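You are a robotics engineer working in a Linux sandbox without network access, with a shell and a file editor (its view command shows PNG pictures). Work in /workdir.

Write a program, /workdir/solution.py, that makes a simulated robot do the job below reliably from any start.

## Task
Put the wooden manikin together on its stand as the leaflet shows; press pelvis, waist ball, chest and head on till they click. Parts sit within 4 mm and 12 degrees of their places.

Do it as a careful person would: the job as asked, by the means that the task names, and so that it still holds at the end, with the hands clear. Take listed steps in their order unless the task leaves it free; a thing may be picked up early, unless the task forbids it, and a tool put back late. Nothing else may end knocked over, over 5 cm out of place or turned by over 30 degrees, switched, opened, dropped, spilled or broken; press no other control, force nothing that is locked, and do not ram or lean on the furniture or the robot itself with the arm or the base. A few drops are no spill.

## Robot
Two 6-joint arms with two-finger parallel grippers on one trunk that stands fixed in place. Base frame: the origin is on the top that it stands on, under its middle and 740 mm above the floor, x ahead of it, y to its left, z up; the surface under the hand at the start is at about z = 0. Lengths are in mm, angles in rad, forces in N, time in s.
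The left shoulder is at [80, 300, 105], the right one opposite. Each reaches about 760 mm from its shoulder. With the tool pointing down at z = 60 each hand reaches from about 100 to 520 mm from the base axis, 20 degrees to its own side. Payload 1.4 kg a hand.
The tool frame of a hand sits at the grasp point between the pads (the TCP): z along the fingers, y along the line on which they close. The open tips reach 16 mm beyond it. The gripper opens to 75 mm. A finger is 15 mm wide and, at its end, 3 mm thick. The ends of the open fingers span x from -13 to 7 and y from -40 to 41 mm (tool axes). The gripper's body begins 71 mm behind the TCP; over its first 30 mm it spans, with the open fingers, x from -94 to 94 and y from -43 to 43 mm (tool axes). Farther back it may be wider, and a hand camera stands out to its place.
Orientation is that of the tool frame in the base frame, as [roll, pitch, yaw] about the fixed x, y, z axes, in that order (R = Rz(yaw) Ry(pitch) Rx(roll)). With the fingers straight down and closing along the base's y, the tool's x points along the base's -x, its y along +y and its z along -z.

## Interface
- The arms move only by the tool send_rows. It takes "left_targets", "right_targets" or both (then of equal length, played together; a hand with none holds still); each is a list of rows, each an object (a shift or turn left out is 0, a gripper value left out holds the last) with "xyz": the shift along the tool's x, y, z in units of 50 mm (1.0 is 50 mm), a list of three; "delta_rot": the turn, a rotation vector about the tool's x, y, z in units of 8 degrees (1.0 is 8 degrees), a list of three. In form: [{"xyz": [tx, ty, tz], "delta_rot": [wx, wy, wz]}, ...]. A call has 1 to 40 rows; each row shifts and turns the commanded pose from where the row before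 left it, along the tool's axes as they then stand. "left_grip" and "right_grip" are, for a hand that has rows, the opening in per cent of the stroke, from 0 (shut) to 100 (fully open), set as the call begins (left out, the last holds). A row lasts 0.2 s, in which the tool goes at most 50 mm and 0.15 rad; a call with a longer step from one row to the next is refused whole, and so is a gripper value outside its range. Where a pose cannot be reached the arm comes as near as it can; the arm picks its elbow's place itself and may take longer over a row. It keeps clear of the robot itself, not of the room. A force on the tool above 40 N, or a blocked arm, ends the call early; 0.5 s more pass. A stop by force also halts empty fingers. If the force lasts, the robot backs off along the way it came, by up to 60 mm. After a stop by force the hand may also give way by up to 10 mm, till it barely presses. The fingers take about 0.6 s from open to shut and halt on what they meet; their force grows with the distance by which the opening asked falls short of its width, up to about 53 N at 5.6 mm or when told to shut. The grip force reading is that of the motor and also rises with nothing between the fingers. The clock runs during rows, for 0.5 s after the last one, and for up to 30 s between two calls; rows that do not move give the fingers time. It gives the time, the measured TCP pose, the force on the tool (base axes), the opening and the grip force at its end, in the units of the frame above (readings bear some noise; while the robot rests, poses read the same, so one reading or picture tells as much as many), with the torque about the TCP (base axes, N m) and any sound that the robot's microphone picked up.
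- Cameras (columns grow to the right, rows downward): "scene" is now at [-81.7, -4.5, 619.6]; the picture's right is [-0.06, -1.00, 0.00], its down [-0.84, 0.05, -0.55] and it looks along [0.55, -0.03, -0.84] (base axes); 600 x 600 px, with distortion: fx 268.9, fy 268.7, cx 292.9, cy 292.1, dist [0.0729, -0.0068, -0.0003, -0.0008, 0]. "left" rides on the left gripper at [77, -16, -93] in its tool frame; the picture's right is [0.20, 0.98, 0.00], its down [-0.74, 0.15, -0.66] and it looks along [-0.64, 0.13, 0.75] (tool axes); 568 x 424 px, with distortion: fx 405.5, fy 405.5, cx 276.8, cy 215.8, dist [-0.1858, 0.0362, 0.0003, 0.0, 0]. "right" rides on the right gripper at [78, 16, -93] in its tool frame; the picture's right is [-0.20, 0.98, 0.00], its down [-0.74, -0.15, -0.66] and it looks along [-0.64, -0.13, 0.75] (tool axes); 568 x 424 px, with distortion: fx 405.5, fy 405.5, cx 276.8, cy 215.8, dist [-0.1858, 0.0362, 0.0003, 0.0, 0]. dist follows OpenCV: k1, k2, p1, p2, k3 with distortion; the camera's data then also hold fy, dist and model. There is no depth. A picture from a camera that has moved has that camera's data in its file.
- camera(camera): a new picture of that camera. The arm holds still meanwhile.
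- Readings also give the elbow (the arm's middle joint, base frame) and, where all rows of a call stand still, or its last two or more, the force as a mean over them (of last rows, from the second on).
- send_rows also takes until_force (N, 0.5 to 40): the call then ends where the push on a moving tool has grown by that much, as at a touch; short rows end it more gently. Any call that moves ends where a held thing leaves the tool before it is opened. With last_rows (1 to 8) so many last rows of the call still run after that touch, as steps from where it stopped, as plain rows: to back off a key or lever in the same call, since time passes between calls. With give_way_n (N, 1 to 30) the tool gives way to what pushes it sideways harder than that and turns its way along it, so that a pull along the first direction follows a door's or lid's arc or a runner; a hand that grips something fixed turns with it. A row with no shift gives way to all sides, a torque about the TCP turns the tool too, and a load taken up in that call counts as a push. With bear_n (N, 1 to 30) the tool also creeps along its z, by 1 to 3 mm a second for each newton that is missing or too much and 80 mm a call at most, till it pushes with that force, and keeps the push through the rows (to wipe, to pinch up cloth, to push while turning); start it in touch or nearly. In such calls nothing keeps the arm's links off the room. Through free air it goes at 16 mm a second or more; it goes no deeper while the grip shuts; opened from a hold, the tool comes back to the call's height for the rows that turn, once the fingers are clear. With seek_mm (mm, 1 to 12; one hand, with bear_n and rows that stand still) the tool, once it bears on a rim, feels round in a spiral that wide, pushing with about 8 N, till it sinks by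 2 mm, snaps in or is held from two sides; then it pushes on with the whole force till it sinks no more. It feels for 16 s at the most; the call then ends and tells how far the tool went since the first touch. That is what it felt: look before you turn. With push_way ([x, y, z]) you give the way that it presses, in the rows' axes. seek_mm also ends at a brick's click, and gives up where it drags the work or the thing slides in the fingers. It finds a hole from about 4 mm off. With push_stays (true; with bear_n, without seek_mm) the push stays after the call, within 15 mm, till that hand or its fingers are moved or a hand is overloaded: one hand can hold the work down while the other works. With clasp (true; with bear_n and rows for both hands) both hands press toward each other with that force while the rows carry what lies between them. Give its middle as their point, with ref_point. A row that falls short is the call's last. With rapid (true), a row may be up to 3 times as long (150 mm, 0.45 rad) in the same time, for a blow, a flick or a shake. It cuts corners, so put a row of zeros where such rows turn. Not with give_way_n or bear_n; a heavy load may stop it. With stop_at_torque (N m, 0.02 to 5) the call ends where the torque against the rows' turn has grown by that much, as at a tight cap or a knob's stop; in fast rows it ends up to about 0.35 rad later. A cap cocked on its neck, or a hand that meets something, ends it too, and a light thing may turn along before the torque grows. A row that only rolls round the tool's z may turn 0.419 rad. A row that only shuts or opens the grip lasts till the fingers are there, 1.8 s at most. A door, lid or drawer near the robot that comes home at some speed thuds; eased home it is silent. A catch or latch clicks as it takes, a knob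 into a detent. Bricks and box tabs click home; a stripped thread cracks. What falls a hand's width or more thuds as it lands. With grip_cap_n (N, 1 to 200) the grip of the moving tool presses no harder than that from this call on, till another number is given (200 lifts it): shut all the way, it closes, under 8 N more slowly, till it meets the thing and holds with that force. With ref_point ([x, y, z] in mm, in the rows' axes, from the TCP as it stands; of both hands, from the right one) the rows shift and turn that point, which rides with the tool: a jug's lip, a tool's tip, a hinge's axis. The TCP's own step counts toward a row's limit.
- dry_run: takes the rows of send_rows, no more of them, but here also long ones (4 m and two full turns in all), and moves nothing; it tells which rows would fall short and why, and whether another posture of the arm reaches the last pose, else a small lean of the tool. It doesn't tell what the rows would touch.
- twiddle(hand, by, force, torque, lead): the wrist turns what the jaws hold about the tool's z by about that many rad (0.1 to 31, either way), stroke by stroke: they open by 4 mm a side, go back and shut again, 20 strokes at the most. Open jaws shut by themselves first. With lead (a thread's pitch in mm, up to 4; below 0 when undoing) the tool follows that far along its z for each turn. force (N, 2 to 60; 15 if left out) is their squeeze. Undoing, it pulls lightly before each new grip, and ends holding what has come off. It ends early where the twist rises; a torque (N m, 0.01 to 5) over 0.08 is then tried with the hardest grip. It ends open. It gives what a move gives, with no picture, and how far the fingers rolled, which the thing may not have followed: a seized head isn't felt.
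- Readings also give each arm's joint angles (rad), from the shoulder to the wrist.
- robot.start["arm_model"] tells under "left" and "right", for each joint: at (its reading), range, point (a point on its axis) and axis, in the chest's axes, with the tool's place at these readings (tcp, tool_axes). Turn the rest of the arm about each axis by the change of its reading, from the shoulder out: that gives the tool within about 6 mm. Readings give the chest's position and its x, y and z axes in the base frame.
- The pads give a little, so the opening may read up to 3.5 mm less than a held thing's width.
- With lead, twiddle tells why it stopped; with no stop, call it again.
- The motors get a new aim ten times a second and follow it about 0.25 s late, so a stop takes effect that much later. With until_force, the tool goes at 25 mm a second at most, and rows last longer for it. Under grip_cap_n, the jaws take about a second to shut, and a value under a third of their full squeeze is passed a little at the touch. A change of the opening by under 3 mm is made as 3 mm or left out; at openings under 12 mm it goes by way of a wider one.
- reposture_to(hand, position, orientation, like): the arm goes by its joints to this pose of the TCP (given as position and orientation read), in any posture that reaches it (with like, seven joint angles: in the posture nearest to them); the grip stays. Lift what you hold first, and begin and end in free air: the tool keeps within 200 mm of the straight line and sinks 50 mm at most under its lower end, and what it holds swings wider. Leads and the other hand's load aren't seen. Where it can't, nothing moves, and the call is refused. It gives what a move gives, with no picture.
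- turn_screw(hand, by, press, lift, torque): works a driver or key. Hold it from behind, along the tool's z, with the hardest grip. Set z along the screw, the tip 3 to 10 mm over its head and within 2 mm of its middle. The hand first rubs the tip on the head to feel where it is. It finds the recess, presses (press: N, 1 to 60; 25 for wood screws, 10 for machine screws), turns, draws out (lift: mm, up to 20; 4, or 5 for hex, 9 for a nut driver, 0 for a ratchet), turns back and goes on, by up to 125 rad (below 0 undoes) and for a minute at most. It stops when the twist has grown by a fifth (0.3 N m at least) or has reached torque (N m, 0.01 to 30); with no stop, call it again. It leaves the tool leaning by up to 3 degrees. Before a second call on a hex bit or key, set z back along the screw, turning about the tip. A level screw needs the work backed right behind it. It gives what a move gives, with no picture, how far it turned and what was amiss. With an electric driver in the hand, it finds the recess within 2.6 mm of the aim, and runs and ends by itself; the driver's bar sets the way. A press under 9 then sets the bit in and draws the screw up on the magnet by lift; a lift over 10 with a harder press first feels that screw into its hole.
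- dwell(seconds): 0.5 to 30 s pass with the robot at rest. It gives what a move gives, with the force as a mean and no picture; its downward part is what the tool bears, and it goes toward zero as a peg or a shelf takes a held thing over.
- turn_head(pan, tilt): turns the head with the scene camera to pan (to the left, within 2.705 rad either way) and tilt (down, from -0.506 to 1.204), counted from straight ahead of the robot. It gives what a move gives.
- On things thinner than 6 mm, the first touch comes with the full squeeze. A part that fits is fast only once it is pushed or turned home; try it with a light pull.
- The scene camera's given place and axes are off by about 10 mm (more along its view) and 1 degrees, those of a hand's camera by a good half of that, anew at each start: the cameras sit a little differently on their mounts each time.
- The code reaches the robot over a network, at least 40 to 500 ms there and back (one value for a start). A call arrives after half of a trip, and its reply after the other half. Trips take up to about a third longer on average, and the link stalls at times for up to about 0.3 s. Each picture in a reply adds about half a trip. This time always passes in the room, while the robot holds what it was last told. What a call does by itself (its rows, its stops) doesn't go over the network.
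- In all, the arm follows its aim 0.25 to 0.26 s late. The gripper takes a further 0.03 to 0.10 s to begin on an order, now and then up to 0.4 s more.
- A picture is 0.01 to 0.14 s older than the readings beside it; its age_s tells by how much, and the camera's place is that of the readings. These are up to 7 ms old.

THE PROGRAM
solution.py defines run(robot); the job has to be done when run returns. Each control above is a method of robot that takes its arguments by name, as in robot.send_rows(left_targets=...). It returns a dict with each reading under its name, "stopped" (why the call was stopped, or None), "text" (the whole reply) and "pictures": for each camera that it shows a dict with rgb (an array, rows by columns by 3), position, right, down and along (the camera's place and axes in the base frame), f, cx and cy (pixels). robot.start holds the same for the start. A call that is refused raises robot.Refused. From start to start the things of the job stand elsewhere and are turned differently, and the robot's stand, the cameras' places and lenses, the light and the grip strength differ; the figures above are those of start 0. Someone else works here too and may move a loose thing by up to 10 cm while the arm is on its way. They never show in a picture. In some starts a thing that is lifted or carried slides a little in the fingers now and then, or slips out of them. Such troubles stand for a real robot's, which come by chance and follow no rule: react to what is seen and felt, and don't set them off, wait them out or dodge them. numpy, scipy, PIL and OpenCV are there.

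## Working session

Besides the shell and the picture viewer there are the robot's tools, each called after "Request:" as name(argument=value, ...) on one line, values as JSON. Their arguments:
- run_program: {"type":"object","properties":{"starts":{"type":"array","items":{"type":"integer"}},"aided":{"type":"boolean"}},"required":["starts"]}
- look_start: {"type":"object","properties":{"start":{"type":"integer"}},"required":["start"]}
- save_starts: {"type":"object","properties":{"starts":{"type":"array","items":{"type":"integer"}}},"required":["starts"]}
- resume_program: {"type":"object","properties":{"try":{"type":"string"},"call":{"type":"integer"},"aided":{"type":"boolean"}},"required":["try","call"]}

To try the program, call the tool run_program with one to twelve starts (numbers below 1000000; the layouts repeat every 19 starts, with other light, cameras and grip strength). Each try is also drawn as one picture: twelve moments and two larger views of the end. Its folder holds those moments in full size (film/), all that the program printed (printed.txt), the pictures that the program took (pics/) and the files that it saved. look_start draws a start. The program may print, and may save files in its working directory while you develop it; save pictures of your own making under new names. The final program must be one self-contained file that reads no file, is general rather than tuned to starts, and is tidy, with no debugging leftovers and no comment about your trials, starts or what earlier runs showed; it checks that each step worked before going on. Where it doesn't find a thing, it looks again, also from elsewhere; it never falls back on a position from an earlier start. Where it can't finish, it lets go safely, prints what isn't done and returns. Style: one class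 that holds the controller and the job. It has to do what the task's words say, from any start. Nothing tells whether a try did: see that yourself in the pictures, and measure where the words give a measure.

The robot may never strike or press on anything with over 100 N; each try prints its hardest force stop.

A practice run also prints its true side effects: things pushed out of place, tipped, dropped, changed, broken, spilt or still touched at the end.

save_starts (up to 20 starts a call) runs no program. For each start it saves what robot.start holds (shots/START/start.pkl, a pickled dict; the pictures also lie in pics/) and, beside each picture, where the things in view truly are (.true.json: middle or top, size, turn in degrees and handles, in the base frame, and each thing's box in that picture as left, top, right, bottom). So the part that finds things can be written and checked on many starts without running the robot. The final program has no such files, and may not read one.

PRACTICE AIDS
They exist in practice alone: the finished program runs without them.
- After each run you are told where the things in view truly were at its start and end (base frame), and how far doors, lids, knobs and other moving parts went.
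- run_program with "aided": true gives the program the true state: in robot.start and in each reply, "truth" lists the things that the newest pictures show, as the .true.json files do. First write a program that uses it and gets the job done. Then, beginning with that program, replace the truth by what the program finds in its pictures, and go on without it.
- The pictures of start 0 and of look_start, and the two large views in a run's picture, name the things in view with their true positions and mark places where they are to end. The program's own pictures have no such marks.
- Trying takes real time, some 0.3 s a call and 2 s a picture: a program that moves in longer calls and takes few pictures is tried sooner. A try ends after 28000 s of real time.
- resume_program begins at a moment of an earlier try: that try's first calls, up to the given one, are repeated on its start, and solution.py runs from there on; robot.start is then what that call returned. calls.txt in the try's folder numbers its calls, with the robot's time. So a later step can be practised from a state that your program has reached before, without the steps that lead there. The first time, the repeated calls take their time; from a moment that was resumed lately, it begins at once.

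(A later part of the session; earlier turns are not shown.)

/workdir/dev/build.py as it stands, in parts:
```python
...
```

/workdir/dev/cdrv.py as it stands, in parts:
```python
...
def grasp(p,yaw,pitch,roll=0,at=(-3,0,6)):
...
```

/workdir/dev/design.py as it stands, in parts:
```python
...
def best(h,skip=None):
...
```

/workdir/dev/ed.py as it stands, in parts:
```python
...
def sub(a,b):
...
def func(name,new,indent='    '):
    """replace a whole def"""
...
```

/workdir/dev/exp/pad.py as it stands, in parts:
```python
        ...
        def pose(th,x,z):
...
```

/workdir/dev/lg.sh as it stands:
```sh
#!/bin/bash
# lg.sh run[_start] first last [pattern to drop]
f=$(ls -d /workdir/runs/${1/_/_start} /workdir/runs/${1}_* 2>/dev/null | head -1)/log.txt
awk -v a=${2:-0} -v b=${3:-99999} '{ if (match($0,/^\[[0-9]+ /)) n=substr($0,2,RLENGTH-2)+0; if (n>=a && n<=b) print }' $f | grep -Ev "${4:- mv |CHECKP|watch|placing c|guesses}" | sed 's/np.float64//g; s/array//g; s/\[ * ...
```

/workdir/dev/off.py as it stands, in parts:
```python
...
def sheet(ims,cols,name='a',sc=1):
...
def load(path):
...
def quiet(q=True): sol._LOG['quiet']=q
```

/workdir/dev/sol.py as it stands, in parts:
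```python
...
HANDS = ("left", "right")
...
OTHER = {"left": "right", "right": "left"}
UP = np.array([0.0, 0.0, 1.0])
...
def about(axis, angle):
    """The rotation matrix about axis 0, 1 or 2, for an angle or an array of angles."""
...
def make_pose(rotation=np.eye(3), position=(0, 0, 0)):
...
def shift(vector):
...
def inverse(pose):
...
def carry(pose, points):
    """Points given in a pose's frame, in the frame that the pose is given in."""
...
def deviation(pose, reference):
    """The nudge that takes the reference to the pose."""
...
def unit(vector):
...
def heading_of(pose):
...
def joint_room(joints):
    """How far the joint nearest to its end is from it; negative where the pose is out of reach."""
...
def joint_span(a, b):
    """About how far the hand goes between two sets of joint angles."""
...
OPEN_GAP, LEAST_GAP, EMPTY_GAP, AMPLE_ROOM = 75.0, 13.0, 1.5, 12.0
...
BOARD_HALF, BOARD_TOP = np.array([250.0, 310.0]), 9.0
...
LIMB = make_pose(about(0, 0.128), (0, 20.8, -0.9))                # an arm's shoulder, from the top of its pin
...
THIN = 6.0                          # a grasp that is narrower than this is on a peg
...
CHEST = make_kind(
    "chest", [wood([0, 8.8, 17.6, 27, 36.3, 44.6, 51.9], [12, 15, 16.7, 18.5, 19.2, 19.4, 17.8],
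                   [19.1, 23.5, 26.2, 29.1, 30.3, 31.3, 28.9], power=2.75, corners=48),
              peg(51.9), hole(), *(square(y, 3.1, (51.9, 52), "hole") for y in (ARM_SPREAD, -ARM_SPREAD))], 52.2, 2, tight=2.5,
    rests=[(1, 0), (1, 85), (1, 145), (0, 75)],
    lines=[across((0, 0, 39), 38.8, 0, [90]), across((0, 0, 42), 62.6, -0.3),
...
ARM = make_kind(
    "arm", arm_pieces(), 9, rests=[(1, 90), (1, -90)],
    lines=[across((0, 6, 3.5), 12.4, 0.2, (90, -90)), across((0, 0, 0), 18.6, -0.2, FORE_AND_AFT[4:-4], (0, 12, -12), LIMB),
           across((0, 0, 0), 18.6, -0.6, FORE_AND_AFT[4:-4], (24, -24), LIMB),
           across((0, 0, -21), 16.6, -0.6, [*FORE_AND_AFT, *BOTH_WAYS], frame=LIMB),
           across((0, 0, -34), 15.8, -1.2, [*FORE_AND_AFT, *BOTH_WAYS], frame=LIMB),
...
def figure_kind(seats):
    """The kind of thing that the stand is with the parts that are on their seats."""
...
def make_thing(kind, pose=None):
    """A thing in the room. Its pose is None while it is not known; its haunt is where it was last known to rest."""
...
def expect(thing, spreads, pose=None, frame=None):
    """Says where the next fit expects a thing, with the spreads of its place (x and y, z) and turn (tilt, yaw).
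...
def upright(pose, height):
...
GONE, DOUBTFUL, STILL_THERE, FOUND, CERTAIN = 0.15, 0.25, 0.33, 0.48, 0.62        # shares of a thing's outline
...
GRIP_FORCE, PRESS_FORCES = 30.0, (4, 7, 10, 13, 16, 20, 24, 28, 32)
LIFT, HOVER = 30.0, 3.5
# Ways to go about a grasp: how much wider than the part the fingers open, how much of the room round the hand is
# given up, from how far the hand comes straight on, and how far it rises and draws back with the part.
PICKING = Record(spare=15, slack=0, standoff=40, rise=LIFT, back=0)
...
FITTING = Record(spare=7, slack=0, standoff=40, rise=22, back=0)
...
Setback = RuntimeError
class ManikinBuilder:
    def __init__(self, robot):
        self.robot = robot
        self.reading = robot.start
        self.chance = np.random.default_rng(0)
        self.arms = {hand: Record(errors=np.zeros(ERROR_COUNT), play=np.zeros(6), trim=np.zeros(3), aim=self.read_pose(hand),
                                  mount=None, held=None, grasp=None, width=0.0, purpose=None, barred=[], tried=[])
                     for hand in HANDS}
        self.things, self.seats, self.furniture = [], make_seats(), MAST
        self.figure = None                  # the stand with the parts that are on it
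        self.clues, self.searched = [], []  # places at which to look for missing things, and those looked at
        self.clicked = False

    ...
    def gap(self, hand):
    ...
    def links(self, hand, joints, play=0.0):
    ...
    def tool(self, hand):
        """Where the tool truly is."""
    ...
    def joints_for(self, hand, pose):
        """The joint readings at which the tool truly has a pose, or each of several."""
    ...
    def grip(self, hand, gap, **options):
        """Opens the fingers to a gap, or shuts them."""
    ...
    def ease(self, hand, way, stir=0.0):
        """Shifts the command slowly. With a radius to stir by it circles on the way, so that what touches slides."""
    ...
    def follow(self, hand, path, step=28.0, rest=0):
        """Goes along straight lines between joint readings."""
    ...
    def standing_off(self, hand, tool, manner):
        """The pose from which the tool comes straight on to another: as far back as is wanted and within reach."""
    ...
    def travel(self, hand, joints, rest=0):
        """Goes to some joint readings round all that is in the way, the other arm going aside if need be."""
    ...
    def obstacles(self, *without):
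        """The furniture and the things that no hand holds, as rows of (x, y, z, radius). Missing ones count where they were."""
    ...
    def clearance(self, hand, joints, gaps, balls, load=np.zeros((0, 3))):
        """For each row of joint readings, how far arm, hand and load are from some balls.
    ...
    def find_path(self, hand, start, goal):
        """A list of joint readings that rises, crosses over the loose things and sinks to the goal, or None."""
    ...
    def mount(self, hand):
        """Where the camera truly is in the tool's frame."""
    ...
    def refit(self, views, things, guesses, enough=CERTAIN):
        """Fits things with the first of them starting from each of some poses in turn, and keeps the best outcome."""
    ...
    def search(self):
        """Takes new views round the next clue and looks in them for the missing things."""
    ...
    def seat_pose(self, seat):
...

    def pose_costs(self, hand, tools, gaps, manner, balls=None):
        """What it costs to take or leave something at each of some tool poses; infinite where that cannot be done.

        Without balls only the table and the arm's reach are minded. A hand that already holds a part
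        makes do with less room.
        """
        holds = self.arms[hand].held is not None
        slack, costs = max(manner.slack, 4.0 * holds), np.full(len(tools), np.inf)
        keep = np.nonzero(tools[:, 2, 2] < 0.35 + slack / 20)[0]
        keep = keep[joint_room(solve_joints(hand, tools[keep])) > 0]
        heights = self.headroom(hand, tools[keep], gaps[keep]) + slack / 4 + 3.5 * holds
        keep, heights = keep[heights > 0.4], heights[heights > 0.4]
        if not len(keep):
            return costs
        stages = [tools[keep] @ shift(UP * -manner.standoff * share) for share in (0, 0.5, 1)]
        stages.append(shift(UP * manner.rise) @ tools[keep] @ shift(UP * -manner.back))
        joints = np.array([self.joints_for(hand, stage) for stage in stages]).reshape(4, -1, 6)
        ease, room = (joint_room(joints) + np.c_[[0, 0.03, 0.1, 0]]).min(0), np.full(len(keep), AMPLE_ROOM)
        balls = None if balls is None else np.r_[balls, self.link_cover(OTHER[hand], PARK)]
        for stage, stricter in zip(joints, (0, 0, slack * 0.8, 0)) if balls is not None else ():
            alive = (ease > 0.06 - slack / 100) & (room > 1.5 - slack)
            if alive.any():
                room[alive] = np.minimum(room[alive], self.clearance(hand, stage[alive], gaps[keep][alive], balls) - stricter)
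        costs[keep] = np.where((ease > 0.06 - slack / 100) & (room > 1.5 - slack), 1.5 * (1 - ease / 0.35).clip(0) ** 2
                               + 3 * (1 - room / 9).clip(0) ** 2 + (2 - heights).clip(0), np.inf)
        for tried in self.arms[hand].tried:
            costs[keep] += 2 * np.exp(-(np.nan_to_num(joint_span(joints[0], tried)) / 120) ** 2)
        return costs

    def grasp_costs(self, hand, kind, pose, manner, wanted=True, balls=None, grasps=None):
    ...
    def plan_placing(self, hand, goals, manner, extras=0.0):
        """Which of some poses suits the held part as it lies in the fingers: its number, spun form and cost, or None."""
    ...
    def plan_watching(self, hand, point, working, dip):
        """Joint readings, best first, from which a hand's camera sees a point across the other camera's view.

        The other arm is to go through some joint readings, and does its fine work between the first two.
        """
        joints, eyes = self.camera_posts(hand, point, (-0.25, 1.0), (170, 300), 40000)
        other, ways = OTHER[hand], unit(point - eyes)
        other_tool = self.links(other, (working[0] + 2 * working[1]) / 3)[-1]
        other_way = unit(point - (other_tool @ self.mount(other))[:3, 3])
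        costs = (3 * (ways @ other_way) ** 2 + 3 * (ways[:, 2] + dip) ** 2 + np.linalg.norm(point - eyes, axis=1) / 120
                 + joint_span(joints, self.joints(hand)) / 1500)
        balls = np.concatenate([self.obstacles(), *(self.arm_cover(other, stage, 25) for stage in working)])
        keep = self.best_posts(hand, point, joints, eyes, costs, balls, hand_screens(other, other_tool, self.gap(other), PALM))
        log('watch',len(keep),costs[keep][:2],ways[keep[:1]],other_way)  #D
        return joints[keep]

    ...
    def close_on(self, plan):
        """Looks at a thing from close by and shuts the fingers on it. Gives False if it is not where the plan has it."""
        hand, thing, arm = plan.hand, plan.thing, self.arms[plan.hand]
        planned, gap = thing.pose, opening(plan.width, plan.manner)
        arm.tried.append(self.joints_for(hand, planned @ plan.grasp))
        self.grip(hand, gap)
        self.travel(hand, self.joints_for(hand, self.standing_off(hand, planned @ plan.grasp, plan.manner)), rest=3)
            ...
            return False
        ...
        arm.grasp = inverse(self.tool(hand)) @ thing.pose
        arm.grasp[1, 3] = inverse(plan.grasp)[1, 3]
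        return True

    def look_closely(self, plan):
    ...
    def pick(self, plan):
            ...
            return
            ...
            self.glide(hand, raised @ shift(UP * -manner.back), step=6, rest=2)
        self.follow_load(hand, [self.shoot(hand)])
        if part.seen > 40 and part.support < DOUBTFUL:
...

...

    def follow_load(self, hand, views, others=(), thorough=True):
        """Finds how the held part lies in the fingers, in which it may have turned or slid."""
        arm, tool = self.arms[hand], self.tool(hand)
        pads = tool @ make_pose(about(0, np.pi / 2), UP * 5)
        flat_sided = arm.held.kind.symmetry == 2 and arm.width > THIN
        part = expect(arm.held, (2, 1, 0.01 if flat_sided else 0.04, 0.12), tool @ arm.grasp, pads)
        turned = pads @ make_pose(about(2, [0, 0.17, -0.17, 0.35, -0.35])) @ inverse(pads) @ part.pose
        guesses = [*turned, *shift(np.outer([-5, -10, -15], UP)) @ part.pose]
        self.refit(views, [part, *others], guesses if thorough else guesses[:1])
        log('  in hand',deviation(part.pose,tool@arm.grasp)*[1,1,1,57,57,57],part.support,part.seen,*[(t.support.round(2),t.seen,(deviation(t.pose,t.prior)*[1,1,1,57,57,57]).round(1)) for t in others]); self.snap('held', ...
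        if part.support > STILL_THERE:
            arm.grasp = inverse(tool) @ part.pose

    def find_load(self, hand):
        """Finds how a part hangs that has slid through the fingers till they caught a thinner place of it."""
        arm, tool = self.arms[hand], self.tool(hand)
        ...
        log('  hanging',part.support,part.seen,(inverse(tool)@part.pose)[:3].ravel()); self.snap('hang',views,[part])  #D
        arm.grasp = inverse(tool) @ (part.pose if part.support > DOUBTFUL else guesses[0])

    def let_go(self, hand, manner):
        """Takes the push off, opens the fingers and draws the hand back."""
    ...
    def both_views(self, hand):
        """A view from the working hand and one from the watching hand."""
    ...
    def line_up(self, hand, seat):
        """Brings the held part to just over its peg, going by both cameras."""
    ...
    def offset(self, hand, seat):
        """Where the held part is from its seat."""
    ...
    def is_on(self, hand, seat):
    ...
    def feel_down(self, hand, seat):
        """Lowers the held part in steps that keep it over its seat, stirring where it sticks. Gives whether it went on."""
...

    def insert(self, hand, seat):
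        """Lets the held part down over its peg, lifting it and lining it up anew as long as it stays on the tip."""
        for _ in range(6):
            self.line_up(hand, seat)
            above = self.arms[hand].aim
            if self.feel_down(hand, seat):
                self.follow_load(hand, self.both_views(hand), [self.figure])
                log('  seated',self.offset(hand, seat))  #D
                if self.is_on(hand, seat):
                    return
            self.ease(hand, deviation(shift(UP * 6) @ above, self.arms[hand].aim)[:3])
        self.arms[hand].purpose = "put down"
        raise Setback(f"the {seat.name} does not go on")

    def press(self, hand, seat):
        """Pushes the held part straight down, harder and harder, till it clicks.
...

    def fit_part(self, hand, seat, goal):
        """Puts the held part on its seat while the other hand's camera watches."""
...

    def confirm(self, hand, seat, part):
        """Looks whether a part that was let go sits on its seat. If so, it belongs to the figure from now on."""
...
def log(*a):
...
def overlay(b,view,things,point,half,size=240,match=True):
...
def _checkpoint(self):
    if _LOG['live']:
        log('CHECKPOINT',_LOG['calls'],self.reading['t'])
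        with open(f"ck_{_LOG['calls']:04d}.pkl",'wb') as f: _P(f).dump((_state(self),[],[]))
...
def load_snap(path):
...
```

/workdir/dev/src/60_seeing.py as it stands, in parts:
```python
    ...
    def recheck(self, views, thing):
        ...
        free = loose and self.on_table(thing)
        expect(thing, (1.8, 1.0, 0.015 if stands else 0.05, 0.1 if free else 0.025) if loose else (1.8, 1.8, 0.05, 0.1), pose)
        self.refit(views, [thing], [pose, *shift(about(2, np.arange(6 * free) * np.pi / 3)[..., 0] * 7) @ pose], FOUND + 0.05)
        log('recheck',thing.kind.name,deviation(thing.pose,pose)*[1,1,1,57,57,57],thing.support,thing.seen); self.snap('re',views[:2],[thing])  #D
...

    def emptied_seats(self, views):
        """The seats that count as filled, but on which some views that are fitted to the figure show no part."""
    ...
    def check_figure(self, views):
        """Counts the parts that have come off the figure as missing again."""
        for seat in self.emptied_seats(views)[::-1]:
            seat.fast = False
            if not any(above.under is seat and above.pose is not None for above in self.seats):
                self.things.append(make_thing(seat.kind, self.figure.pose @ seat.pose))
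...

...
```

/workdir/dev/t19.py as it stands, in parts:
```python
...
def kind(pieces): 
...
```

```bash
cd /workdir/dev && tail -8 /workdir/runs/040_start54/log.txt | cut -c1-200; cat > t41.py <<'EOF'
from off import *
b,V=load('/workdir/runs/040_start54/v_top.pkl')
seat=b.seats[8]; pose=b.figure.pose@seat.pose; seat.pose=None; b.figure.kind=figure_kind(b.seats); f0=b.figure.pose
part=make_thing(CHEST,pose); b.things.append(part)
for W in ([V[0]],[V[1]],[V[2]],[V[3]],V[:2],V):
    expect(b.figure,(1.5,0.8,0.004,0.015),upright(f0,BOARD_TOP)); expect(part,(0.5,1,0.015,0.1),pose)
    b.refit(W,[part,b.figure],[pose])
    print(len(W),W[0].hand,unit(pose[:3,3]-W[0].pose[:3,3]),'chest',np.degrees(heading_of(part.pose)-heading_of(b.board)).round(2),'fig',np.degrees(heading_of(b.figure.pose)-heading_of(b.board)).round(2),part.support,part.seen,b.figure.support,b.figure.seen,(part.pose-b.figure.pose)[:3,3])
sheet([overlay(b,v,[part,b.figure],carry(part.pose,UP*45),55,330) for v in V],4)
EOF
./r t41.py
```

```text
[495 13s]   mv l 24  at [300.  415.5 247.8] lag [ 0.7 -0.1 -0.1] F [1.9, -2.0, 2.0] gap 68.2 0.0  
[496 15s]   mv r 15  at [ 350.6 -131.3  311.1] lag [ 0.8  0.  -1.9] F [-0.6, -0.3, -0.6] gap 72.8 0.2  
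[498 20s]   mv l 25  at [297.2  14.5 334.5] lag [ 0.3  0.8 -0.7] F [-1.7, 0.3, -1.2] gap 68.2 0.1  
[500 26s]   mv r 36  at [ 352.1 -103.2  327.1] lag [ 0.1  0.9 -1. ] F [0.9, 0.6, 0.7] gap 72.8 0.1  
[501 27s] 4 [[  1.     0.03  -0.   335.93]
 [ -0.03   1.    -0.   -88.19]
 [  0.     0.     1.     8.55]
 [  0.     0.     0.     1.  ]] -1.71 0.17
1 left [ 0.72  0.07 -0.69] chest -2.87 fig -1.13 0.7101500977837689 129 0.6403546479181237 218 [  0.47  -0.07 210.35]
1 right [-0.05  0.62 -0.78] chest -2.9 fig -0.92 0.6940791961474359 131 0.7243811518608968 193 [ -0.33   0.02 210.12]
1 left [ 0.26 -0.63 -0.73] chest -2.63 fig -1.7 0.697824060407434 108 0.7561495412824685 85 [  0.15   0.03 210.33]
1 right [ 0.01  0.11 -0.99] chest -2.76 fig -1.9 0.8038582696362738 116 0.5413103356368052 43 [ -0.27   1.56 210.38]
2 left [ 0.72  0.07 -0.69] chest -2.92 fig -0.75 0.7253091589078547 261 0.6916654041809278 412 [  0.1   -0.19 210.4 ]
4 left [ 0.72  0.07 -0.69] chest -2.79 fig -0.94 0.7596044140960698 486 0.7100118592810464 540 [  0.18   0.04 210.24]
```

```bash
cd /workdir/dev && ls /workdir/runs/039_start54 | grep -v -E "^(ck_|s_|v_)" ; python3 pics.py 039_54 505 530 2
```

```text
calls.txt
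film
film.png
log.txt
pics
printed.txt
solution.py
```

View /workdir/tmp/a.png

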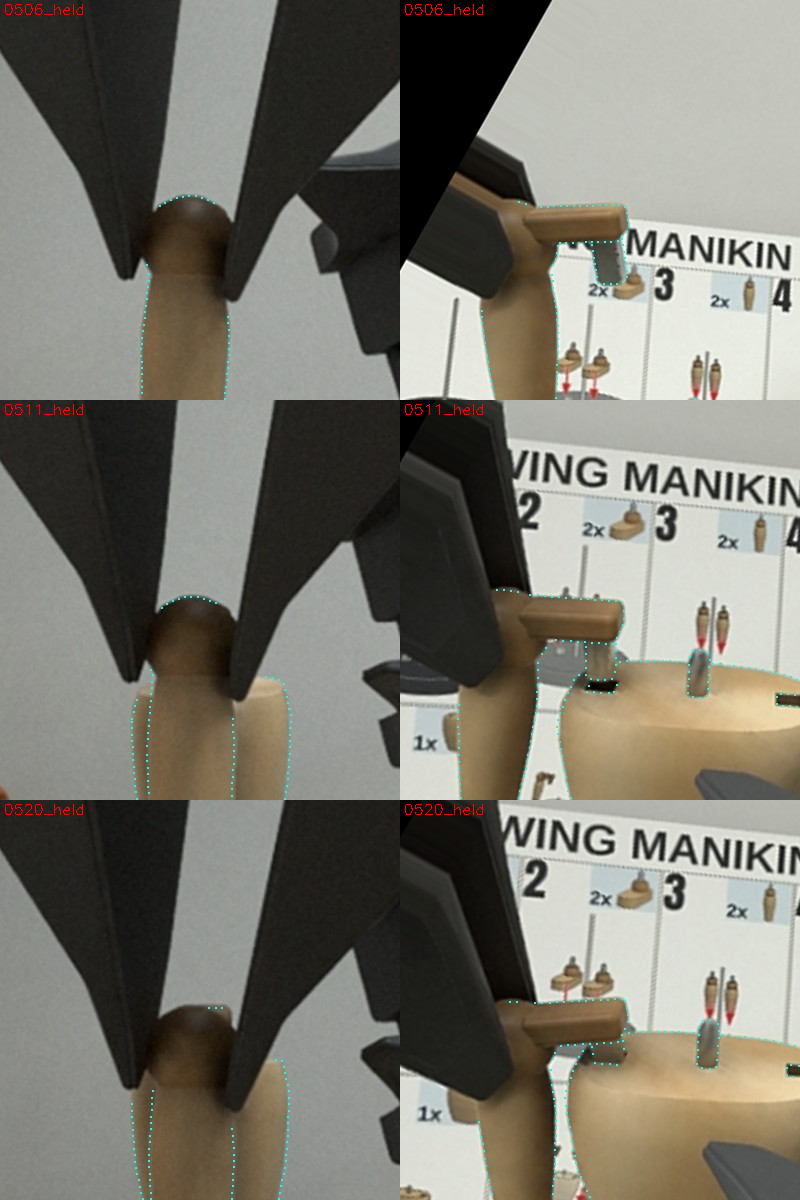

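```bash
cd /workdir/dev && cat > ins.py <<'EOF'
import glob,re,sys
for f in sorted(sum([glob.glob(f'/workdir/runs/{p}/log.txt') for p in sys.argv[2:]],[])):
    plan=None;out=[];tries=0;last='';downs=0;w=''
    for l in open(f):
        t=l.split('] ',1)[-1].strip()
        if t.startswith('PLAN'): plan=t; tries=downs=0
        if t.startswith('watch'): w=re.findall(r'\[\[(.*?)\]\]',t); w=' '.join(w[0].split()) if w else ''
        if t.startswith('mv'):
            m=re.search(r'gap ([\d.]+) ([\d.]+)',t)
            if m and float(m.group(2))>15: gap=m.group(1)
            continue
        if t.startswith('down'): downs+=1; tries+=not last.startswith('down')
        if t.startswith('LEFT') and re.search(sys.argv[1],t): print(f.split('/')[3],' '.join(t.split()),'| gap',gap,'tries',tries,'downs',downs,'watch',w); tries=downs=0
        last=t
EOF
python3 ins.py ' arm' '033*' '037*' '039*'
```

```text
033_start11 LEFT left arm [-0.03 0.08 0.58 -2.17 0.45 -0.95] 0.58 222 False | gap 17.3 tries 1 downs 5 watch 0.91 0. -0.4
033_start11 LEFT right arm [ 0.62 0.01 0.54 2.51 0.05 -1.29] 0.58 217 False | gap 16.2 tries 1 downs 4 watch 0.89 -0.44 -0.08
033_start12 LEFT left arm [ 0.25 0.07 0.36 -2.13 -0.24 -1.46] 0.6 251 False | gap 17.5 tries 1 downs 3 watch 0.97 0.21 -0.07
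033_start12 LEFT right arm [ 0.26 -0.01 0.62 2.43 0.28 -0.06] 0.58 231 False | gap 16.9 tries 2 downs 13 watch 0.91 -0.36 -0.2
033_start9 LEFT left arm [ 0.53 -0. 0.34 -2.16 -0.07 -2.11] 0.71 229 False | gap 17.1 tries 2 downs 8 watch 0.96 0.06 -0.26
033_start9 LEFT right arm [-0.12 0.05 -0.07 0.39 -0.12 0.05] 0.44 151 False | gap 14.4 tries 1 downs 4 watch 0.75 -0.63 -0.21
037_start42 LEFT left arm [-0.43 -0.01 0.66 -2.21 0.73 -2.17] 0.6 238 False | gap 17.5 tries 1 downs 7 watch 0.97 -0.04 -0.25
037_start42 LEFT right arm [-0.21 0.23 0.75 2.32 0.18 -0.63] 0.54 215 False | gap 16.9 tries 1 downs 4 watch 0.87 -0.48 -0.09
037_start43 LEFT left arm [-0.21 -0.17 0.36 -1.25 0.14 -6.13] 0.55 145 False | gap 17.2 tries 1 downs 6 watch 0.97 0.25 -0.03
037_start43 LEFT right arm [ 0.33 -0.08 0.54 2.02 0.4 1.1 ] 0.58 223 False | gap 17.2 tries 1 downs 3 watch 0.97 -0.11 -0.22
037_start45 LEFT left arm [ 0.16 0.13 0.66 -1.98 0.98 1.67] 0.8 132 False | gap 17.2 tries 1 downs 4 watch 0.94 -0.34 0.03
037_start45 LEFT right arm [-0.08 -0.04 0.61 2.14 0.03 0.56] 0.64 200 False | gap 17.2 tries 1 downs 5 watch 0.95 -0.17 -0.27
037_start46 LEFT left arm [-0.73 0.19 0.61 0.46 -0.07 -1.29] 0.77 95 False | gap 17.1 tries 1 downs 6 watch 0.9 -0.43 -0.09
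037_start46 LEFT right arm [-0.42 0.3 0.44 2.1 -0.19 -3.96] 0.68 213 False | gap 17.1 tries 1 downs 6 watch 0.86 -0.41 -0.3
037_start56 LEFT left arm [ 0.02 0.11 0.64 -2.22 0.25 -2.03] 0.63 183 False | gap 17.5 tries 2 downs 18 watch 0.97 0.14 -0.19
037_start56 LEFT right arm [ 0.54 0.56 0.36 1.76 -0.33 -5.62] 0.52 216 False | gap 16.8 tries 1 downs 4 watch 0.85 -0.49 -0.22
039_start41 LEFT left arm [-0.46 -0.05 0.5 -2.22 0.44 -0.17] 0.64 229 False | gap 17.1 tries 1 downs 4 watch 0.99 0.07 -0.09
039_start41 LEFT right arm [-0.32 -0.11 0.61 2.25 0.51 0.01] 0.56 193 False | gap 17.2 tries 1 downs 5 watch 0.91 -0.3 -0.29
039_start44 LEFT left arm [ 0.06 0.03 0.28 -2.12 0.01 -2.31] 0.53 214 False | gap 17.1 tries 1 downs 5 watch 0.95 0.29 -0.08
039_start44 LEFT right arm [-0.21 0.4 0.68 2.27 -0.25 -2.26] 0.54 178 False | gap 17.3 tries 1 downs 4 watch 0.65 -0.46 -0.61
039_start48 LEFT right arm [-0.14 0.06 0.56 2.22 0.23 0. ] 0.58 191 False | gap 17.1 tries 1 downs 6 watch 0.94 -0.25 -0.21
039_start48 LEFT left arm [ 0.4 0.11 0.63 -1.81 -0.04 -1.44] 0.62 176 False | gap 17.1 tries 1 downs 3 watch 0.94 0.31 -0.12
039_start53 LEFT left arm [ 0.24 -0.03 0.6 -2.14 0.35 -0.93] 0.56 175 False | gap 17.1 tries 1 downs 6 watch 0.97 0.03 -0.22
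039_start53 LEFT right arm [ 0.57 0. 0.61 2.34 0.52 -0.54] 0.58 201 False | gap 16.4 tries 2 downs 13 watch 0.91 -0.37 -0.15
039_start54 LEFT left arm [-1.1 0.39 5.7 0.1 0.04 -0.58] 0.11 242 False | gap 16.8 tries 2 downs 15 watch 0.91 0.15 -0.39
```

```bash
cd /workdir/dev && python3 build.py main && cat > t42.py <<'EOF'
from off import *
import re
quiet()
for f in sorted(glob.glob('/workdir/runs/039_*/log.txt')+glob.glob('/workdir/runs/037_start4[35]/log.txt')):
    L=open(f).read().split('\n'); ck=None; todo=[]
    for l in L:
        if 'CHECKPOINT' in l: ck=int(l.split()[3])
        if re.search(r'LEFT \w+ arm',l): todo.append(ck)
    for ck in todo:
        b,_=load(f.replace('log.txt',f'ck_{ck:04d}.pkl')); hand=[h for h in HANDS if b.arms[h].held][0]; arm=b.arms[hand]
        seats=[s for s in b.seats if s.pose is None and s.kind is ARM]
        found=b.plan_placing(hand,[b.seat_pose(s) for s in seats],FITTING); seat=seats[found.number]; goal=found.pose; tool=goal@inverse(arm.grasp)
        over = b.joints_for(hand, shift(np.outer(FITTING.rise + np.arange(0, 25, 4), UP)) @ tool)
        roomy = (joint_room(over) > 0.08) & (b.clearance(hand, np.nan_to_num(over), b.gap(hand), b.obstacles()) > 3)
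        stages = [over[np.nonzero(roomy)[0].max(initial=0)], *b.joints_for(hand, np.array([tool, b.standing_off(hand, tool, FITTING)]))]
        p=goal[:3,3]+UP*seat.lead; out=[]
        for dip in (0.3,0.7,1.0):
            q=b.plan_watching(OTHER[hand],p,stages,dip); e=(b.links(OTHER[hand],q[0])[-1]@b.mount(OTHER[hand]))[:3,3]; out+=[unit(p-e),round(np.linalg.norm(p-e))]
        print(f.split('/')[3],ck,hand,seat.name,tool[:3,2],*out)
EOF
./r t42.py
```

```text
037_start43 402 left left arm [ 0.04 -0.97 -0.22] [ 1.   -0.03 -0.05] 201 [ 0.91  0.01 -0.41] 199 [ 0.66  0.2  -0.73] 233
037_start43 439 right right arm [ 0.19  0.69 -0.7 ] [ 0.97 -0.11 -0.22] 175 [ 0.44 -0.5  -0.74] 207 [ 0.44 -0.56 -0.7 ] 197
037_start45 464 right left arm [ 0.23  0.83 -0.51] [ 0.96 -0.27  0.05] 226 [ 0.92 -0.29 -0.26] 250 [ 0.36 -0.59 -0.73] 251
037_start45 495 right right arm [ 0.22  0.75 -0.63] [ 0.95 -0.17 -0.27] 216 [ 0.72 -0.28 -0.63] 187 [ 0.67 -0.33 -0.67] 195
039_start41 461 left left arm [ 0.1  -0.82 -0.56] [ 0.99  0.07 -0.09] 178 [ 0.83  0.24 -0.5 ] 187 [ 0.52  0.38 -0.77] 191
039_start41 496 right right arm [ 0.22  0.72 -0.66] [ 0.91 -0.3  -0.29] 203 [ 0.65 -0.41 -0.64] 241 [ 0.22 -0.57 -0.79] 180
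039_start44 396 left left arm [ 0.07 -0.76 -0.65] [ 0.95  0.29 -0.08] 203 [ 0.87  0.2  -0.45] 195 [ 0.29  0.57 -0.77] 189
039_start44 427 right right arm [ 0.25  0.7  -0.67] [ 0.65 -0.46 -0.61] 186 [ 0.37 -0.44 -0.82] 195 [ 0.29 -0.51 -0.81] 209
039_start48 456 right right arm [ 0.14  0.73 -0.67] [ 0.94 -0.25 -0.21] 215 [ 0.65 -0.44 -0.63] 198 [ 0.59 -0.41 -0.69] 199
039_start48 495 left left arm [ 0.2  -0.72 -0.66] [ 0.94  0.31 -0.12] 191 [ 0.78  0.34 -0.53] 234 [ 0.37  0.43 -0.83] 259
039_start53 458 left left arm [-0.04 -0.94 -0.34] [ 0.97  0.03 -0.22] 191 [ 0.9   0.16 -0.41] 194 [ 0.66  0.17 -0.73] 192
039_start53 492 right right arm [ 0.32  0.59 -0.74] [ 0.91 -0.37 -0.15] 229 [ 0.17 -0.59 -0.79] 181 [ 0.1  -0.53 -0.84] 201
039_start54 502 left left arm [ 0.07 -0.84 -0.53] [ 0.91  0.15 -0.39] 183 [ 0.56  0.2  -0.81] 196 [ 0.64  0.22 -0.74] 222
```

```bash
cd /workdir/dev && W=200 ./lg.sh 039_54 536 580 'mv ' | head -40; python3 pics.py 039_54 537 545 2
```

```text
[536 1529s] down [-1. -0.69 5.23] 4
[538 1532s] guesses [0.34 0.32 0.08 0.1 0.05 0.33 0.34 0.3 ]
[538 1532s] in hand [-0.3 1.06 -4.62 -8.14 1.32 -1.59] 0.34 202 ((0.63), 366, ([-0.1, 0.2, -0.6, -0. , 0.1, 0.6]))
[538 1532s] seated [-0.88 -0.08 1.29]
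[543 1542s] guesses [0.1 0.11 0.1 ]
[543 1542s] LEFT left arm [-1.1 0.39 5.7 0.1 0.04 -0.58] 0.11 242 False
[543 1542s] CHECKPOINT 543 1194.4
[555 1571s] search [334.61 -50.59 0. ] 6
[555 1572s] recheck stand [0.3 2.12 0.44 0.05 0.22 0.34] 0.71 1633
[555 1572s] seats []
[555 1572s] guesses [0.2 0.21]
[555 1572s] haunt arm 0.21 273
[555 1572s] CHECKPOINT 555 1232.9
[555 1572s] SETBACK the arm is not to be seen
[555 1572s] CHECKPOINT 555 1232.9
[563 1586s] search [200. 250. 0.] 1
[563 1586s] CHECKPOINT 563 1252.6
[575 1611s] search [200. -50. 0.] 6
[575 1612s] recheck stand [-0.27 0.39 0.05 -0.04 0.23 -0.3 ] 0.77 1155
[575 1612s] seats []
[575 1612s] CHECKPOINT 575 1288.1
```

View /workdir/tmp/a.png

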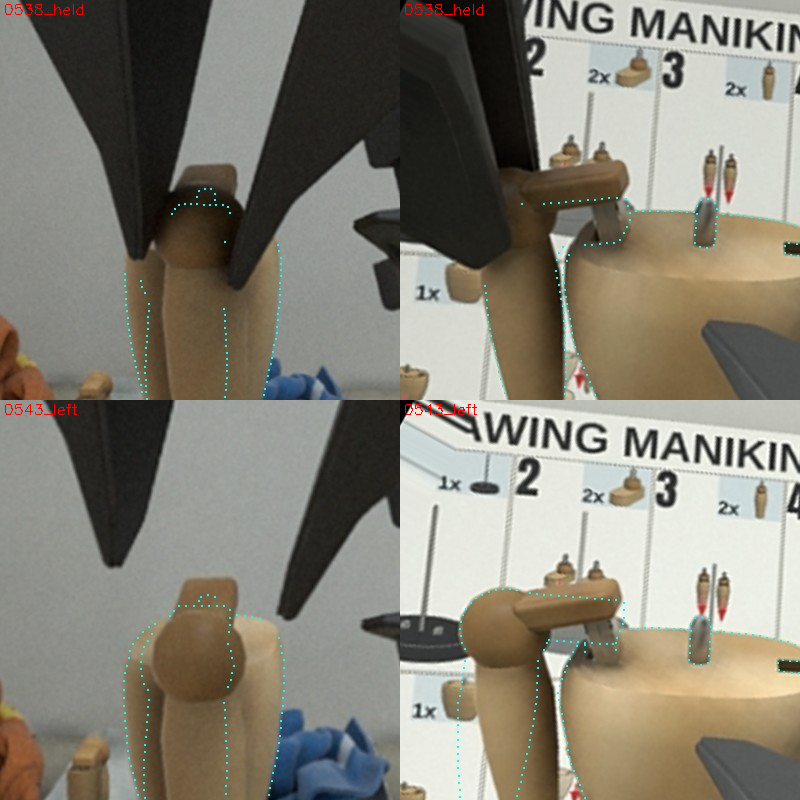

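```bash
cd /workdir/dev && cat > t43.py <<'EOF'
from off import *
b,V,T=load_snap('/workdir/runs/039_start54/v_0538_held.pkl'); c=load_snap('/workdir/runs/039_start54/v_0528_held.pkl')[0]
hand='left'; arm=b.arms[hand]; arm.grasp=c.arms[hand].grasp; tool=b.tool(hand); pads = tool @ make_pose(about(0, np.pi / 2), UP * 5)
p0=tool@arm.grasp; print('ball in tool',carry(arm.grasp@LIMB,np.zeros(3)))
quiet()
for tilt in (0.04,0.1):
  for depth in (5,):
    pads = tool @ make_pose(about(0, np.pi / 2), UP * depth)
    for yaw in (0,0.2,-0.2):
        out=[]
        for sw in (0,0.17,-0.17,0.35,-0.35):
            part=expect(arm.held,(2,1,tilt,0.12),p0,pads); expect(b.figure,(1.5,0.8,0.004,0.015),upright(c.figure.pose,BOARD_TOP))
            g=pads@make_pose(about(2,sw))@inverse(pads)@shift(pads[:3,3])@make_pose(about(2,yaw))@shift(-pads[:3,3])@p0
            b.refit(V,[part,b.figure],[g]); out.append(part.support)
            if part.support>0.45: print('    ',sw,part.support,deviation(part.pose,p0)*[1,1,1,57,57,57])
        print(tilt,depth,yaw,np.array(out))
EOF
./r t43.py
```

```text
ball in tool [-2.48  3.39 14.33]
0.04 5 0 [0.32 0.32 0.06 0.11 0.04]
0.04 5 0.2 [0.36 0.37 0.05 0.1  0.06]
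0.04 5 -0.2 [0.29 0.3  0.13 0.16 0.05]
0.1 5 0 [0.33 0.31 0.06 0.08 0.04]
0.1 5 0.2 [0.36 0.37 0.05 0.11 0.07]
0.1 5 -0.2 [0.32 0.32 0.11 0.17 0.05]
```

```bash
cd /workdir/dev && python3 pics.py 039_54 495 502 3; grep -h -E "recheck arm" -A7 /workdir/runs/039_*/log.txt | grep -E "recheck arm|close" | cut -c1-120
```

```text
[452 1220s] recheck arm [ 0.02  1.12  1.06 -0.13  2.35  0.76] 0.43 82
[457 1223s]   close 0.36 116 [0. 0. 0. 0. 0. 0.] [ 0.07  1.97 -0.55]
[488 1282s] recheck arm [-0.33  0.09  0.87  0.4   0.16 -0.6 ] 0.51 91
[492 1285s]   close 0.53 122 [ 0.31 -0.65 -0.11 -0.27 -0.33 -0.56] [-0.28  0.26 -0.  ]
[388 1023s] recheck arm [ 0.12 -0.21  0.82 -0.29  0.2   0.06] 0.42 90
[392 1026s]   close 0.42 120 [0. 0. 0. 0. 0. 0.] [ 0.54 -0.35 -0.72]
[420 1080s] recheck arm [-0.93 -1.5   0.75  0.09 -0.35 -0.61] 0.52 85
[423 1082s]   close 0.48 118 [-0.12 -0.64  0.09  0.82 -0.32 -0.18] [-0.96 -0.08  0.39]
[449 1322s] recheck arm [-0.43 -0.04  0.86  0.85  0.23  0.29] 0.52 83
[452 1324s]   close 0.53 111 [ 0.17 -0.7  -0.06 -0.76  0.09  0.07] [ 0.14 -0.3  -0.43]
[486 1403s] recheck arm [ 0.71  0.36  0.42 -1.15  0.26  0.69] 0.5 92
[491 1406s]   close 0.51 119 [ 0.32  0.57  0.08  0.5  -0.22  0.79] [-0.46  0.59 -1.75]
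[449 1302s] recheck arm [ 0.07 -0.05  0.39 -0.03  0.28  0.02] 0.55 88
[454 1305s]   close 0.41 128 [0. 0. 0. 0. 0. 0.] [-0.71  0.99  0.62]
[484 1369s] recheck arm [-1.55 -1.79  1.43  0.18 -0.37  0.1 ] 0.56 98
[488 1371s]   close 0.55 129 [ 0.72 -0.14  0.05  0.49 -0.36 -0.64] [-0.6   0.41 -0.17]
[495 1413s] recheck arm [ 1.25  3.56 -0.54  3.08  2.41  0.24] 0.47 92
[498 1415s]   close 0.34 124 [0. 0. 0. 0. 0. 0.] [-0.65 -0.88 -0.99]
```

View /workdir/tmp/a.png

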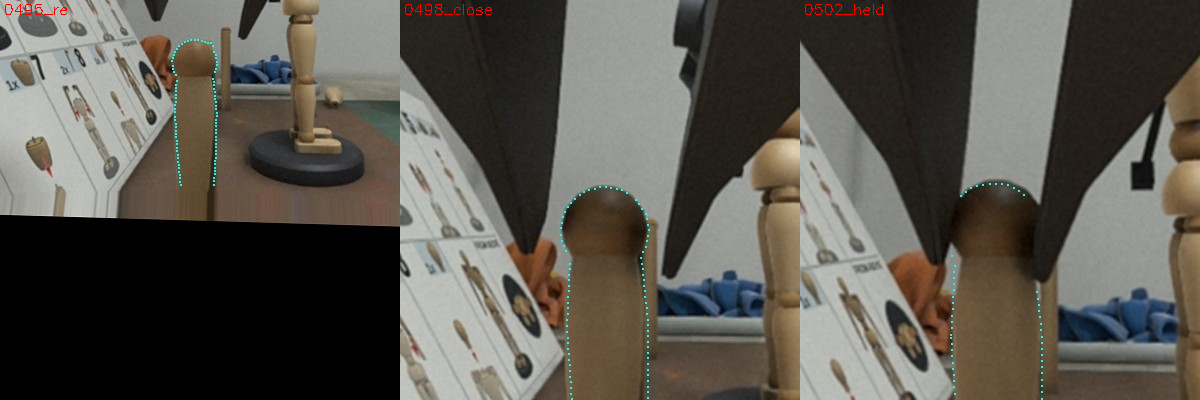

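```bash
cd /workdir/dev && cat > t43.py <<'EOF'
from off import *
b,V,T=load_snap('/workdir/runs/039_start54/v_0523_held.pkl'); c=load_snap('/workdir/runs/039_start54/v_0520_held.pkl')[0]
hand='left'; arm=b.arms[hand]; tool=b.tool(hand); pads = tool @ make_pose(about(0, np.pi / 2), UP * 5)
p0=tool@arm.grasp; print('ball in tool',carry(arm.grasp@LIMB,np.zeros(3)))
ims=[overlay(b,v,T,carry(T[0].pose,UP*-20),55,400) for v in V]
quiet(); best=(0,None)
for lat,tilt in ((1,0.04),(0.3,0.04),(0.15,0.04),(0.15,0.1)):
    for yaw in (0,0.2,-0.2):
        out=[]
        for sw in (0,0.17,-0.17):
            part=expect(arm.held,(2,lat,tilt,0.12),p0,pads); expect(b.figure,(1.5,0.8,0.004,0.015),upright(c.figure.pose,BOARD_TOP))
            g=pads@make_pose(about(2,sw))@inverse(pads)@shift(pads[:3,3])@make_pose(about(2,yaw))@shift(-pads[:3,3])@p0
            b.refit(V,[part,b.figure],[g]); out.append(part.support)
            if part.support>0.42: print('    ',sw,part.support.round(2),deviation(part.pose,p0)*[1,1,1,57,57,57],carry(inverse(tool)@part.pose@LIMB,np.zeros(3)))
            if lat<0.2 and part.support>best[0]: best=(part.support,[overlay(b,v,T,carry(T[0].pose,UP*-20),55,400) for v in V])
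        print(lat,tilt,yaw,np.array(out))
sheet(ims+best[1],4)
EOF
./r t43.py
```

```text
ball in tool [-4.6   0.67 13.24]
     0 0.54 [ 3.38  0.48 -1.49 -0.89  1.77  0.48] [-2.48  3.39 14.33]
     -0.17 0.54 [ 3.42  0.53 -1.47 -0.88  1.8   0.51] [-2.45  3.43 14.27]
1 0.04 0 [0.54 0.22 0.54]
     0 0.52 [ 7.21  0.76 -2.23 -0.37  1.89 10.74] [-2.09  3.46 14.67]
     -0.17 0.53 [ 7.09  1.7  -2.13 -0.41  2.01 10.67] [-1.55  3.32 13.88]
1 0.04 0.2 [0.52 0.16 0.53]
     0 0.53 [-3.17 -0.33  0.51 -0.85  0.34 -6.2 ] [-5.25 -0.21 13.44]
     -0.17 0.52 [-3.35 -0.44  0.52 -0.59 -0.33 -6.17] [-5.43 -0.33 13.43]
1 0.04 -0.2 [0.53 0.21 0.52]
     0 0.49 [ 1.01 -0.07 -0.74 -0.54  0.05  1.08] [-3.87  1.13 13.97]
     -0.17 0.49 [ 1.13 -0.02 -0.79 -0.51 -0.04  1.33] [-3.81  1.16 13.96]
0.3 0.04 0 [0.49 0.19 0.49]
     0 0.52 [ 7.33  0.85 -2.46 -0.26  1.33 12.54] [-2.04  2.94 14.77]
     -0.17 0.53 [ 7.33  2.06 -2.3  -0.33  1.68 12.31] [-1.33  2.98 13.75]
0.3 0.04 0.2 [0.52 0.16 0.53]
     0 0.54 [-3.13 -0.33  0.49 -0.8   0.25 -5.99] [-5.25 -0.24 13.43]
     -0.17 0.52 [-3.37 -0.41  0.51 -0.59 -0.34 -6.25] [-5.4  -0.33 13.41]
0.3 0.04 -0.2 [0.54 0.21 0.52]
     0 0.49 [ 0.98 -0.07 -0.73 -0.51 -0.09  1.39] [-3.91  1.   13.95]
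     -0.17 0.48 [ 1.07 -0.08 -0.75 -0.48 -0.09  1.62] [-3.91  1.01 13.96]
0.15 0.04 0 [0.49 0.18 0.48]
     0 0.52 [ 7.23  0.83 -2.51 -0.25  1.15 12.78] [-2.05  2.77 14.82]
     -0.17 0.53 [ 7.28  2.09 -2.35 -0.31  1.51 12.65] [-1.32  2.8  13.77]
0.15 0.04 0.2 [0.52 0.18 0.53]
     0 0.54 [-3.12 -0.33  0.49 -0.79  0.24 -5.93] [-5.25 -0.25 13.43]
     -0.17 0.51 [-3.32 -0.39  0.49 -0.58 -0.37 -6.13] [-5.37 -0.32 13.41]
0.15 0.04 -0.2 [0.54 0.22 0.51]
     0 0.48 [ 3.49  0.14 -1.39 -0.43  0.42  6.04] [-3.23  1.68 14.31]
     -0.17 0.51 [ 6.44  0.81 -2.24 -0.3   0.97 11.27] [-2.21  2.57 14.58]
0.15 0.1 0 [0.48 0.21 0.51]
     0 0.52 [ 8.34  1.06 -2.59 -0.12  1.53 14.89] [-1.95  3.1  14.8 ]
     -0.17 0.53 [ 8.2   2.31 -2.36 -0.21  1.88 14.4 ] [-1.26  3.09 13.7 ]
0.15 0.1 0.2 [0.52 0.16 0.53]
     0 0.55 [-2.25 -0.47  0.32 -0.8   0.5  -4.18] [-5.13 -0.06 13.62]
     -0.17 0.52 [-1.95 -0.48  0.14 -0.57 -0.07 -3.58] [-5.03  0.05 13.67]
0.15 0.1 -0.2 [0.55 0.22 0.52]
```

```bash
cd /workdir/dev && cp /workdir/tmp/src_bak8/*.py src/ && cat > e1.py <<'EOF'
from ed import *
func('follow_load','''
    def follow_load(self, hand, views, others=(), thorough=True):
        """Finds how the held part lies in the fingers. It may have turned or slid, but stays midway between them."""
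        arm, tool = self.arms[hand], self.tool(hand)
        pads = tool @ make_pose(about(0, np.pi / 2), PINCH)
        centred = tool @ shift(carry(arm.grasp, arm.pinched) * (0, -1, 0)) @ arm.grasp
        flat_sided = arm.held.kind.symmetry == 2 and arm.width > THIN
        part = expect(arm.held, (2, 0.5, 0.01 if flat_sided else 0.04, 0.12), centred, pads)
        turned = pads @ make_pose(about(2, [0, 0.17, -0.17, 0.35, -0.35])) @ inverse(pads) @ part.pose
        guesses = [*turned, *shift(np.outer([-5, -10, -15], UP)) @ part.pose]
        self.refit(views, [part, *others], guesses if thorough else guesses[:1])
        log('  in hand',deviation(part.pose,tool@arm.grasp)*[1,1,1,57,57,57],part.support,part.seen,'side',carry(inverse(tool)@part.pose,arm.pinched)[1],*[(t.support.round(2),t.seen,(deviation(t.pose,t.prior)*[1,1,1,57,57,57]).round(1)) for t in others]); self.snap('held',views,[part,*others],carry(part.pose,UP*8),None if part.kind is not ARM else 45)  #D
        if part.support > STILL_THERE:
            arm.grasp = inverse(tool) @ part.pose
''')
sub('''        arm.grasp[1, 3] = inverse(plan.grasp)[1, 3]
''','''        arm.grasp[1, 3] = inverse(plan.grasp)[1, 3]
        arm.pinched = carry(plan.grasp, PINCH)
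''')
sub('''        arm.grasp = inverse(tool) @ (part.pose if part.support > DOUBTFUL else guesses[0])
''','''        arm.grasp = inverse(tool) @ (part.pose if part.support > DOUBTFUL else guesses[0])
        arm.pinched = carry(inverse(arm.grasp), PINCH)
''')
sub('''mount=None, held=None, grasp=None, width=0.0,''','''mount=None, held=None, grasp=None, pinched=None, width=0.0,''')
sub('''LIFT, HOVER = 30.0, 3.5
''','''LIFT, HOVER = 30.0, 3.5
PINCH = UP * 5                      # about where the pads meet a part, in the tool's frame
''')
sub('''        expect(thing, (1.8, 1.0, 0.015 if stands else 0.05, 0.1 if free else 0.025) if loose else (1.8, 1.8, 0.05, 0.1), pose)
''','''        if free:
            expect(thing, (1.8, 1.0, 0.015 if stands else 0.05, 0.1), pose)
        else:
            expect(thing, (0.6, 0.8, 0.012, 0.02) if loose else (1.8, 1.8, 0.05, 0.1), pose)
''')
func('insert','''
    def insert(self, hand, seat):
        """Lets the held part down over its peg, lining it up anew if it stays on the tip. Gives whether it went on."""
        for _ in range(3):
            self.line_up(hand, seat)
            above = self.arms[hand].aim
            if self.feel_down(hand, seat):
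                self.follow_load(hand, self.both_views(hand), [self.figure])
                log('  seated',self.offset(hand, seat))  #D
                if self.is_on(hand, seat):
                    return True
            self.ease(hand, deviation(shift(UP * 6) @ above, self.arms[hand].aim)[:3])
        return False
''')
func('fit_part','''
    def approach(self, hand, seat, goal):
        """Takes the held part high over its seat, and the other hand's camera to a post from which it can watch."""
        arm, watcher = self.arms[hand], OTHER[hand]
        tool = goal @ inverse(arm.grasp)
        over = self.joints_for(hand, shift(np.outer(FITTING.rise + np.arange(0, 25, 4), UP)) @ tool)
        roomy = (joint_room(over) > 0.08) & (self.clearance(hand, np.nan_to_num(over), self.gap(hand), self.obstacles()) > 3)
        stages = [over[np.nonzero(roomy)[0].max(initial=0)], *self.joints_for(hand, np.array([tool, self.standing_off(hand, tool, FITTING)]))]
        self.grip(watcher, OPEN_GAP)
        posts = self.plan_watching(watcher, goal[:3, 3] + UP * seat.lead, stages, 0.8 if seat.kind is ARM else 0.05)
        self.travel(hand, stages[0], rest=1)
        for joints in posts[:20:4]:
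            path = self.find_path(watcher, self.joints(watcher), joints)
            if path:
                self.arms[watcher].tried.append(joints)
                return self.follow(watcher, path, rest=3)

    def fit_part(self, hand, seat, goal):
        """Puts the held part on its seat, presses it home if it is to click, and lets go."""
        part, self.clicked = self.arms[hand].held, False
        for _ in range(2):
            self.approach(hand, seat, goal)
            if self.insert(hand, seat):
                break
        else:
            self.arms[hand].purpose = "put down"
            raise Setback(f"the {seat.name} does not go on")
        for _ in range(3):
            if part.kind.tight and not self.clicked:
                self.press(hand, seat)
        self.let_go(hand, FITTING)
        self.confirm(hand, seat, part)
''')
sub('''        for tried in self.arms[hand].tried:
            costs[keep] += 2 * np.exp(-(np.nan_to_num(joint_span(joints[0], tried)) / 120) ** 2)
        return costs
''','''        costs[keep] += self.staleness(hand, joints[0])
        return costs
''')
sub('''    def pose_costs(self''','''    def staleness(self, hand, joints):
        """A cost for postures like those that a hand has already tried since the last part went on."""
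        return sum(2 * np.exp(-(np.nan_to_num(joint_span(joints, tried)) / 120) ** 2) for tried in self.arms[hand].tried)

    def pose_costs(self''')
sub('''                 + joint_span(joints, self.joints(hand)) / 1500)''','''                 + joint_span(joints, self.joints(hand)) / 1500 + self.staleness(hand, joints))''')
sub('''        for seat in self.emptied_seats(views)[::-1]:
            seat.fast = False
''','''        for seat in self.emptied_seats(views)[::-1]:
            seat.fast = False
''')
EOF
python3 e1.py; grep -n "emptied_seats" -A12 src/60_seeing.py | head -30
```

```text
141:    def emptied_seats(self, views):
142-        """The seats that count as filled, but on which some views that are fitted to the figure show no part."""
143-        figure, filled = self.figure, [seat for seat in self.seats if seat.pose is not None]
144-        parts = [expect(make_thing(seat.kind, figure.pose @ seat.pose), (3, 1, 0.05, 0.05)) for seat in filled]
145-        things, self.things = self.things, [thing for thing in self.things if thing is not figure] + parts
146-        self.fit([Record(**{**vars(view), "prior": view.pose}) for view in views], parts, [10, 6, 4, 2.5, 1.5])
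147-        self.things = things
148-        log('  seats',[(s.name,p.seen,round(float(p.support),2)) for s,p in zip(filled,parts) if p.seen>20 and p.support<0.3]); self.last_seats=[(s.name,p.seen,p.support) for s,p in zip(filled,parts)]  #D
149-        return [seat for seat, part in zip(filled, parts) if part.seen > 50 and part.support < GONE]
150-
151-    def check_figure(self, views):
152-        """Counts the parts that have come off the figure as missing again."""
153:        for seat in self.emptied_seats(views)[::-1]:
154-            seat.fast = False
155-            if not any(above.under is seat and above.pose is not None for above in self.seats):
156-                self.things.append(make_thing(seat.kind, self.figure.pose @ seat.pose))
157-                self.lose(self.things[-1])
158-                seat.pose = None
159-                self.figure.kind = figure_kind(self.seats)
160-
161-    def lose(self, thing, fallen=False):
162-        """Counts a thing as missing. It is to be looked for where it last was, and then where it last rested."""
163-        thing.haunt = thing.haunt if fallen else thing.pose
164-        self.clues[:0] = [carry(pose, thing.kind.middle) * (1, 1, 0) for pose in (thing.pose, thing.haunt)[:1 + fallen]]
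165-        thing.pose, self.searched = None, []
```

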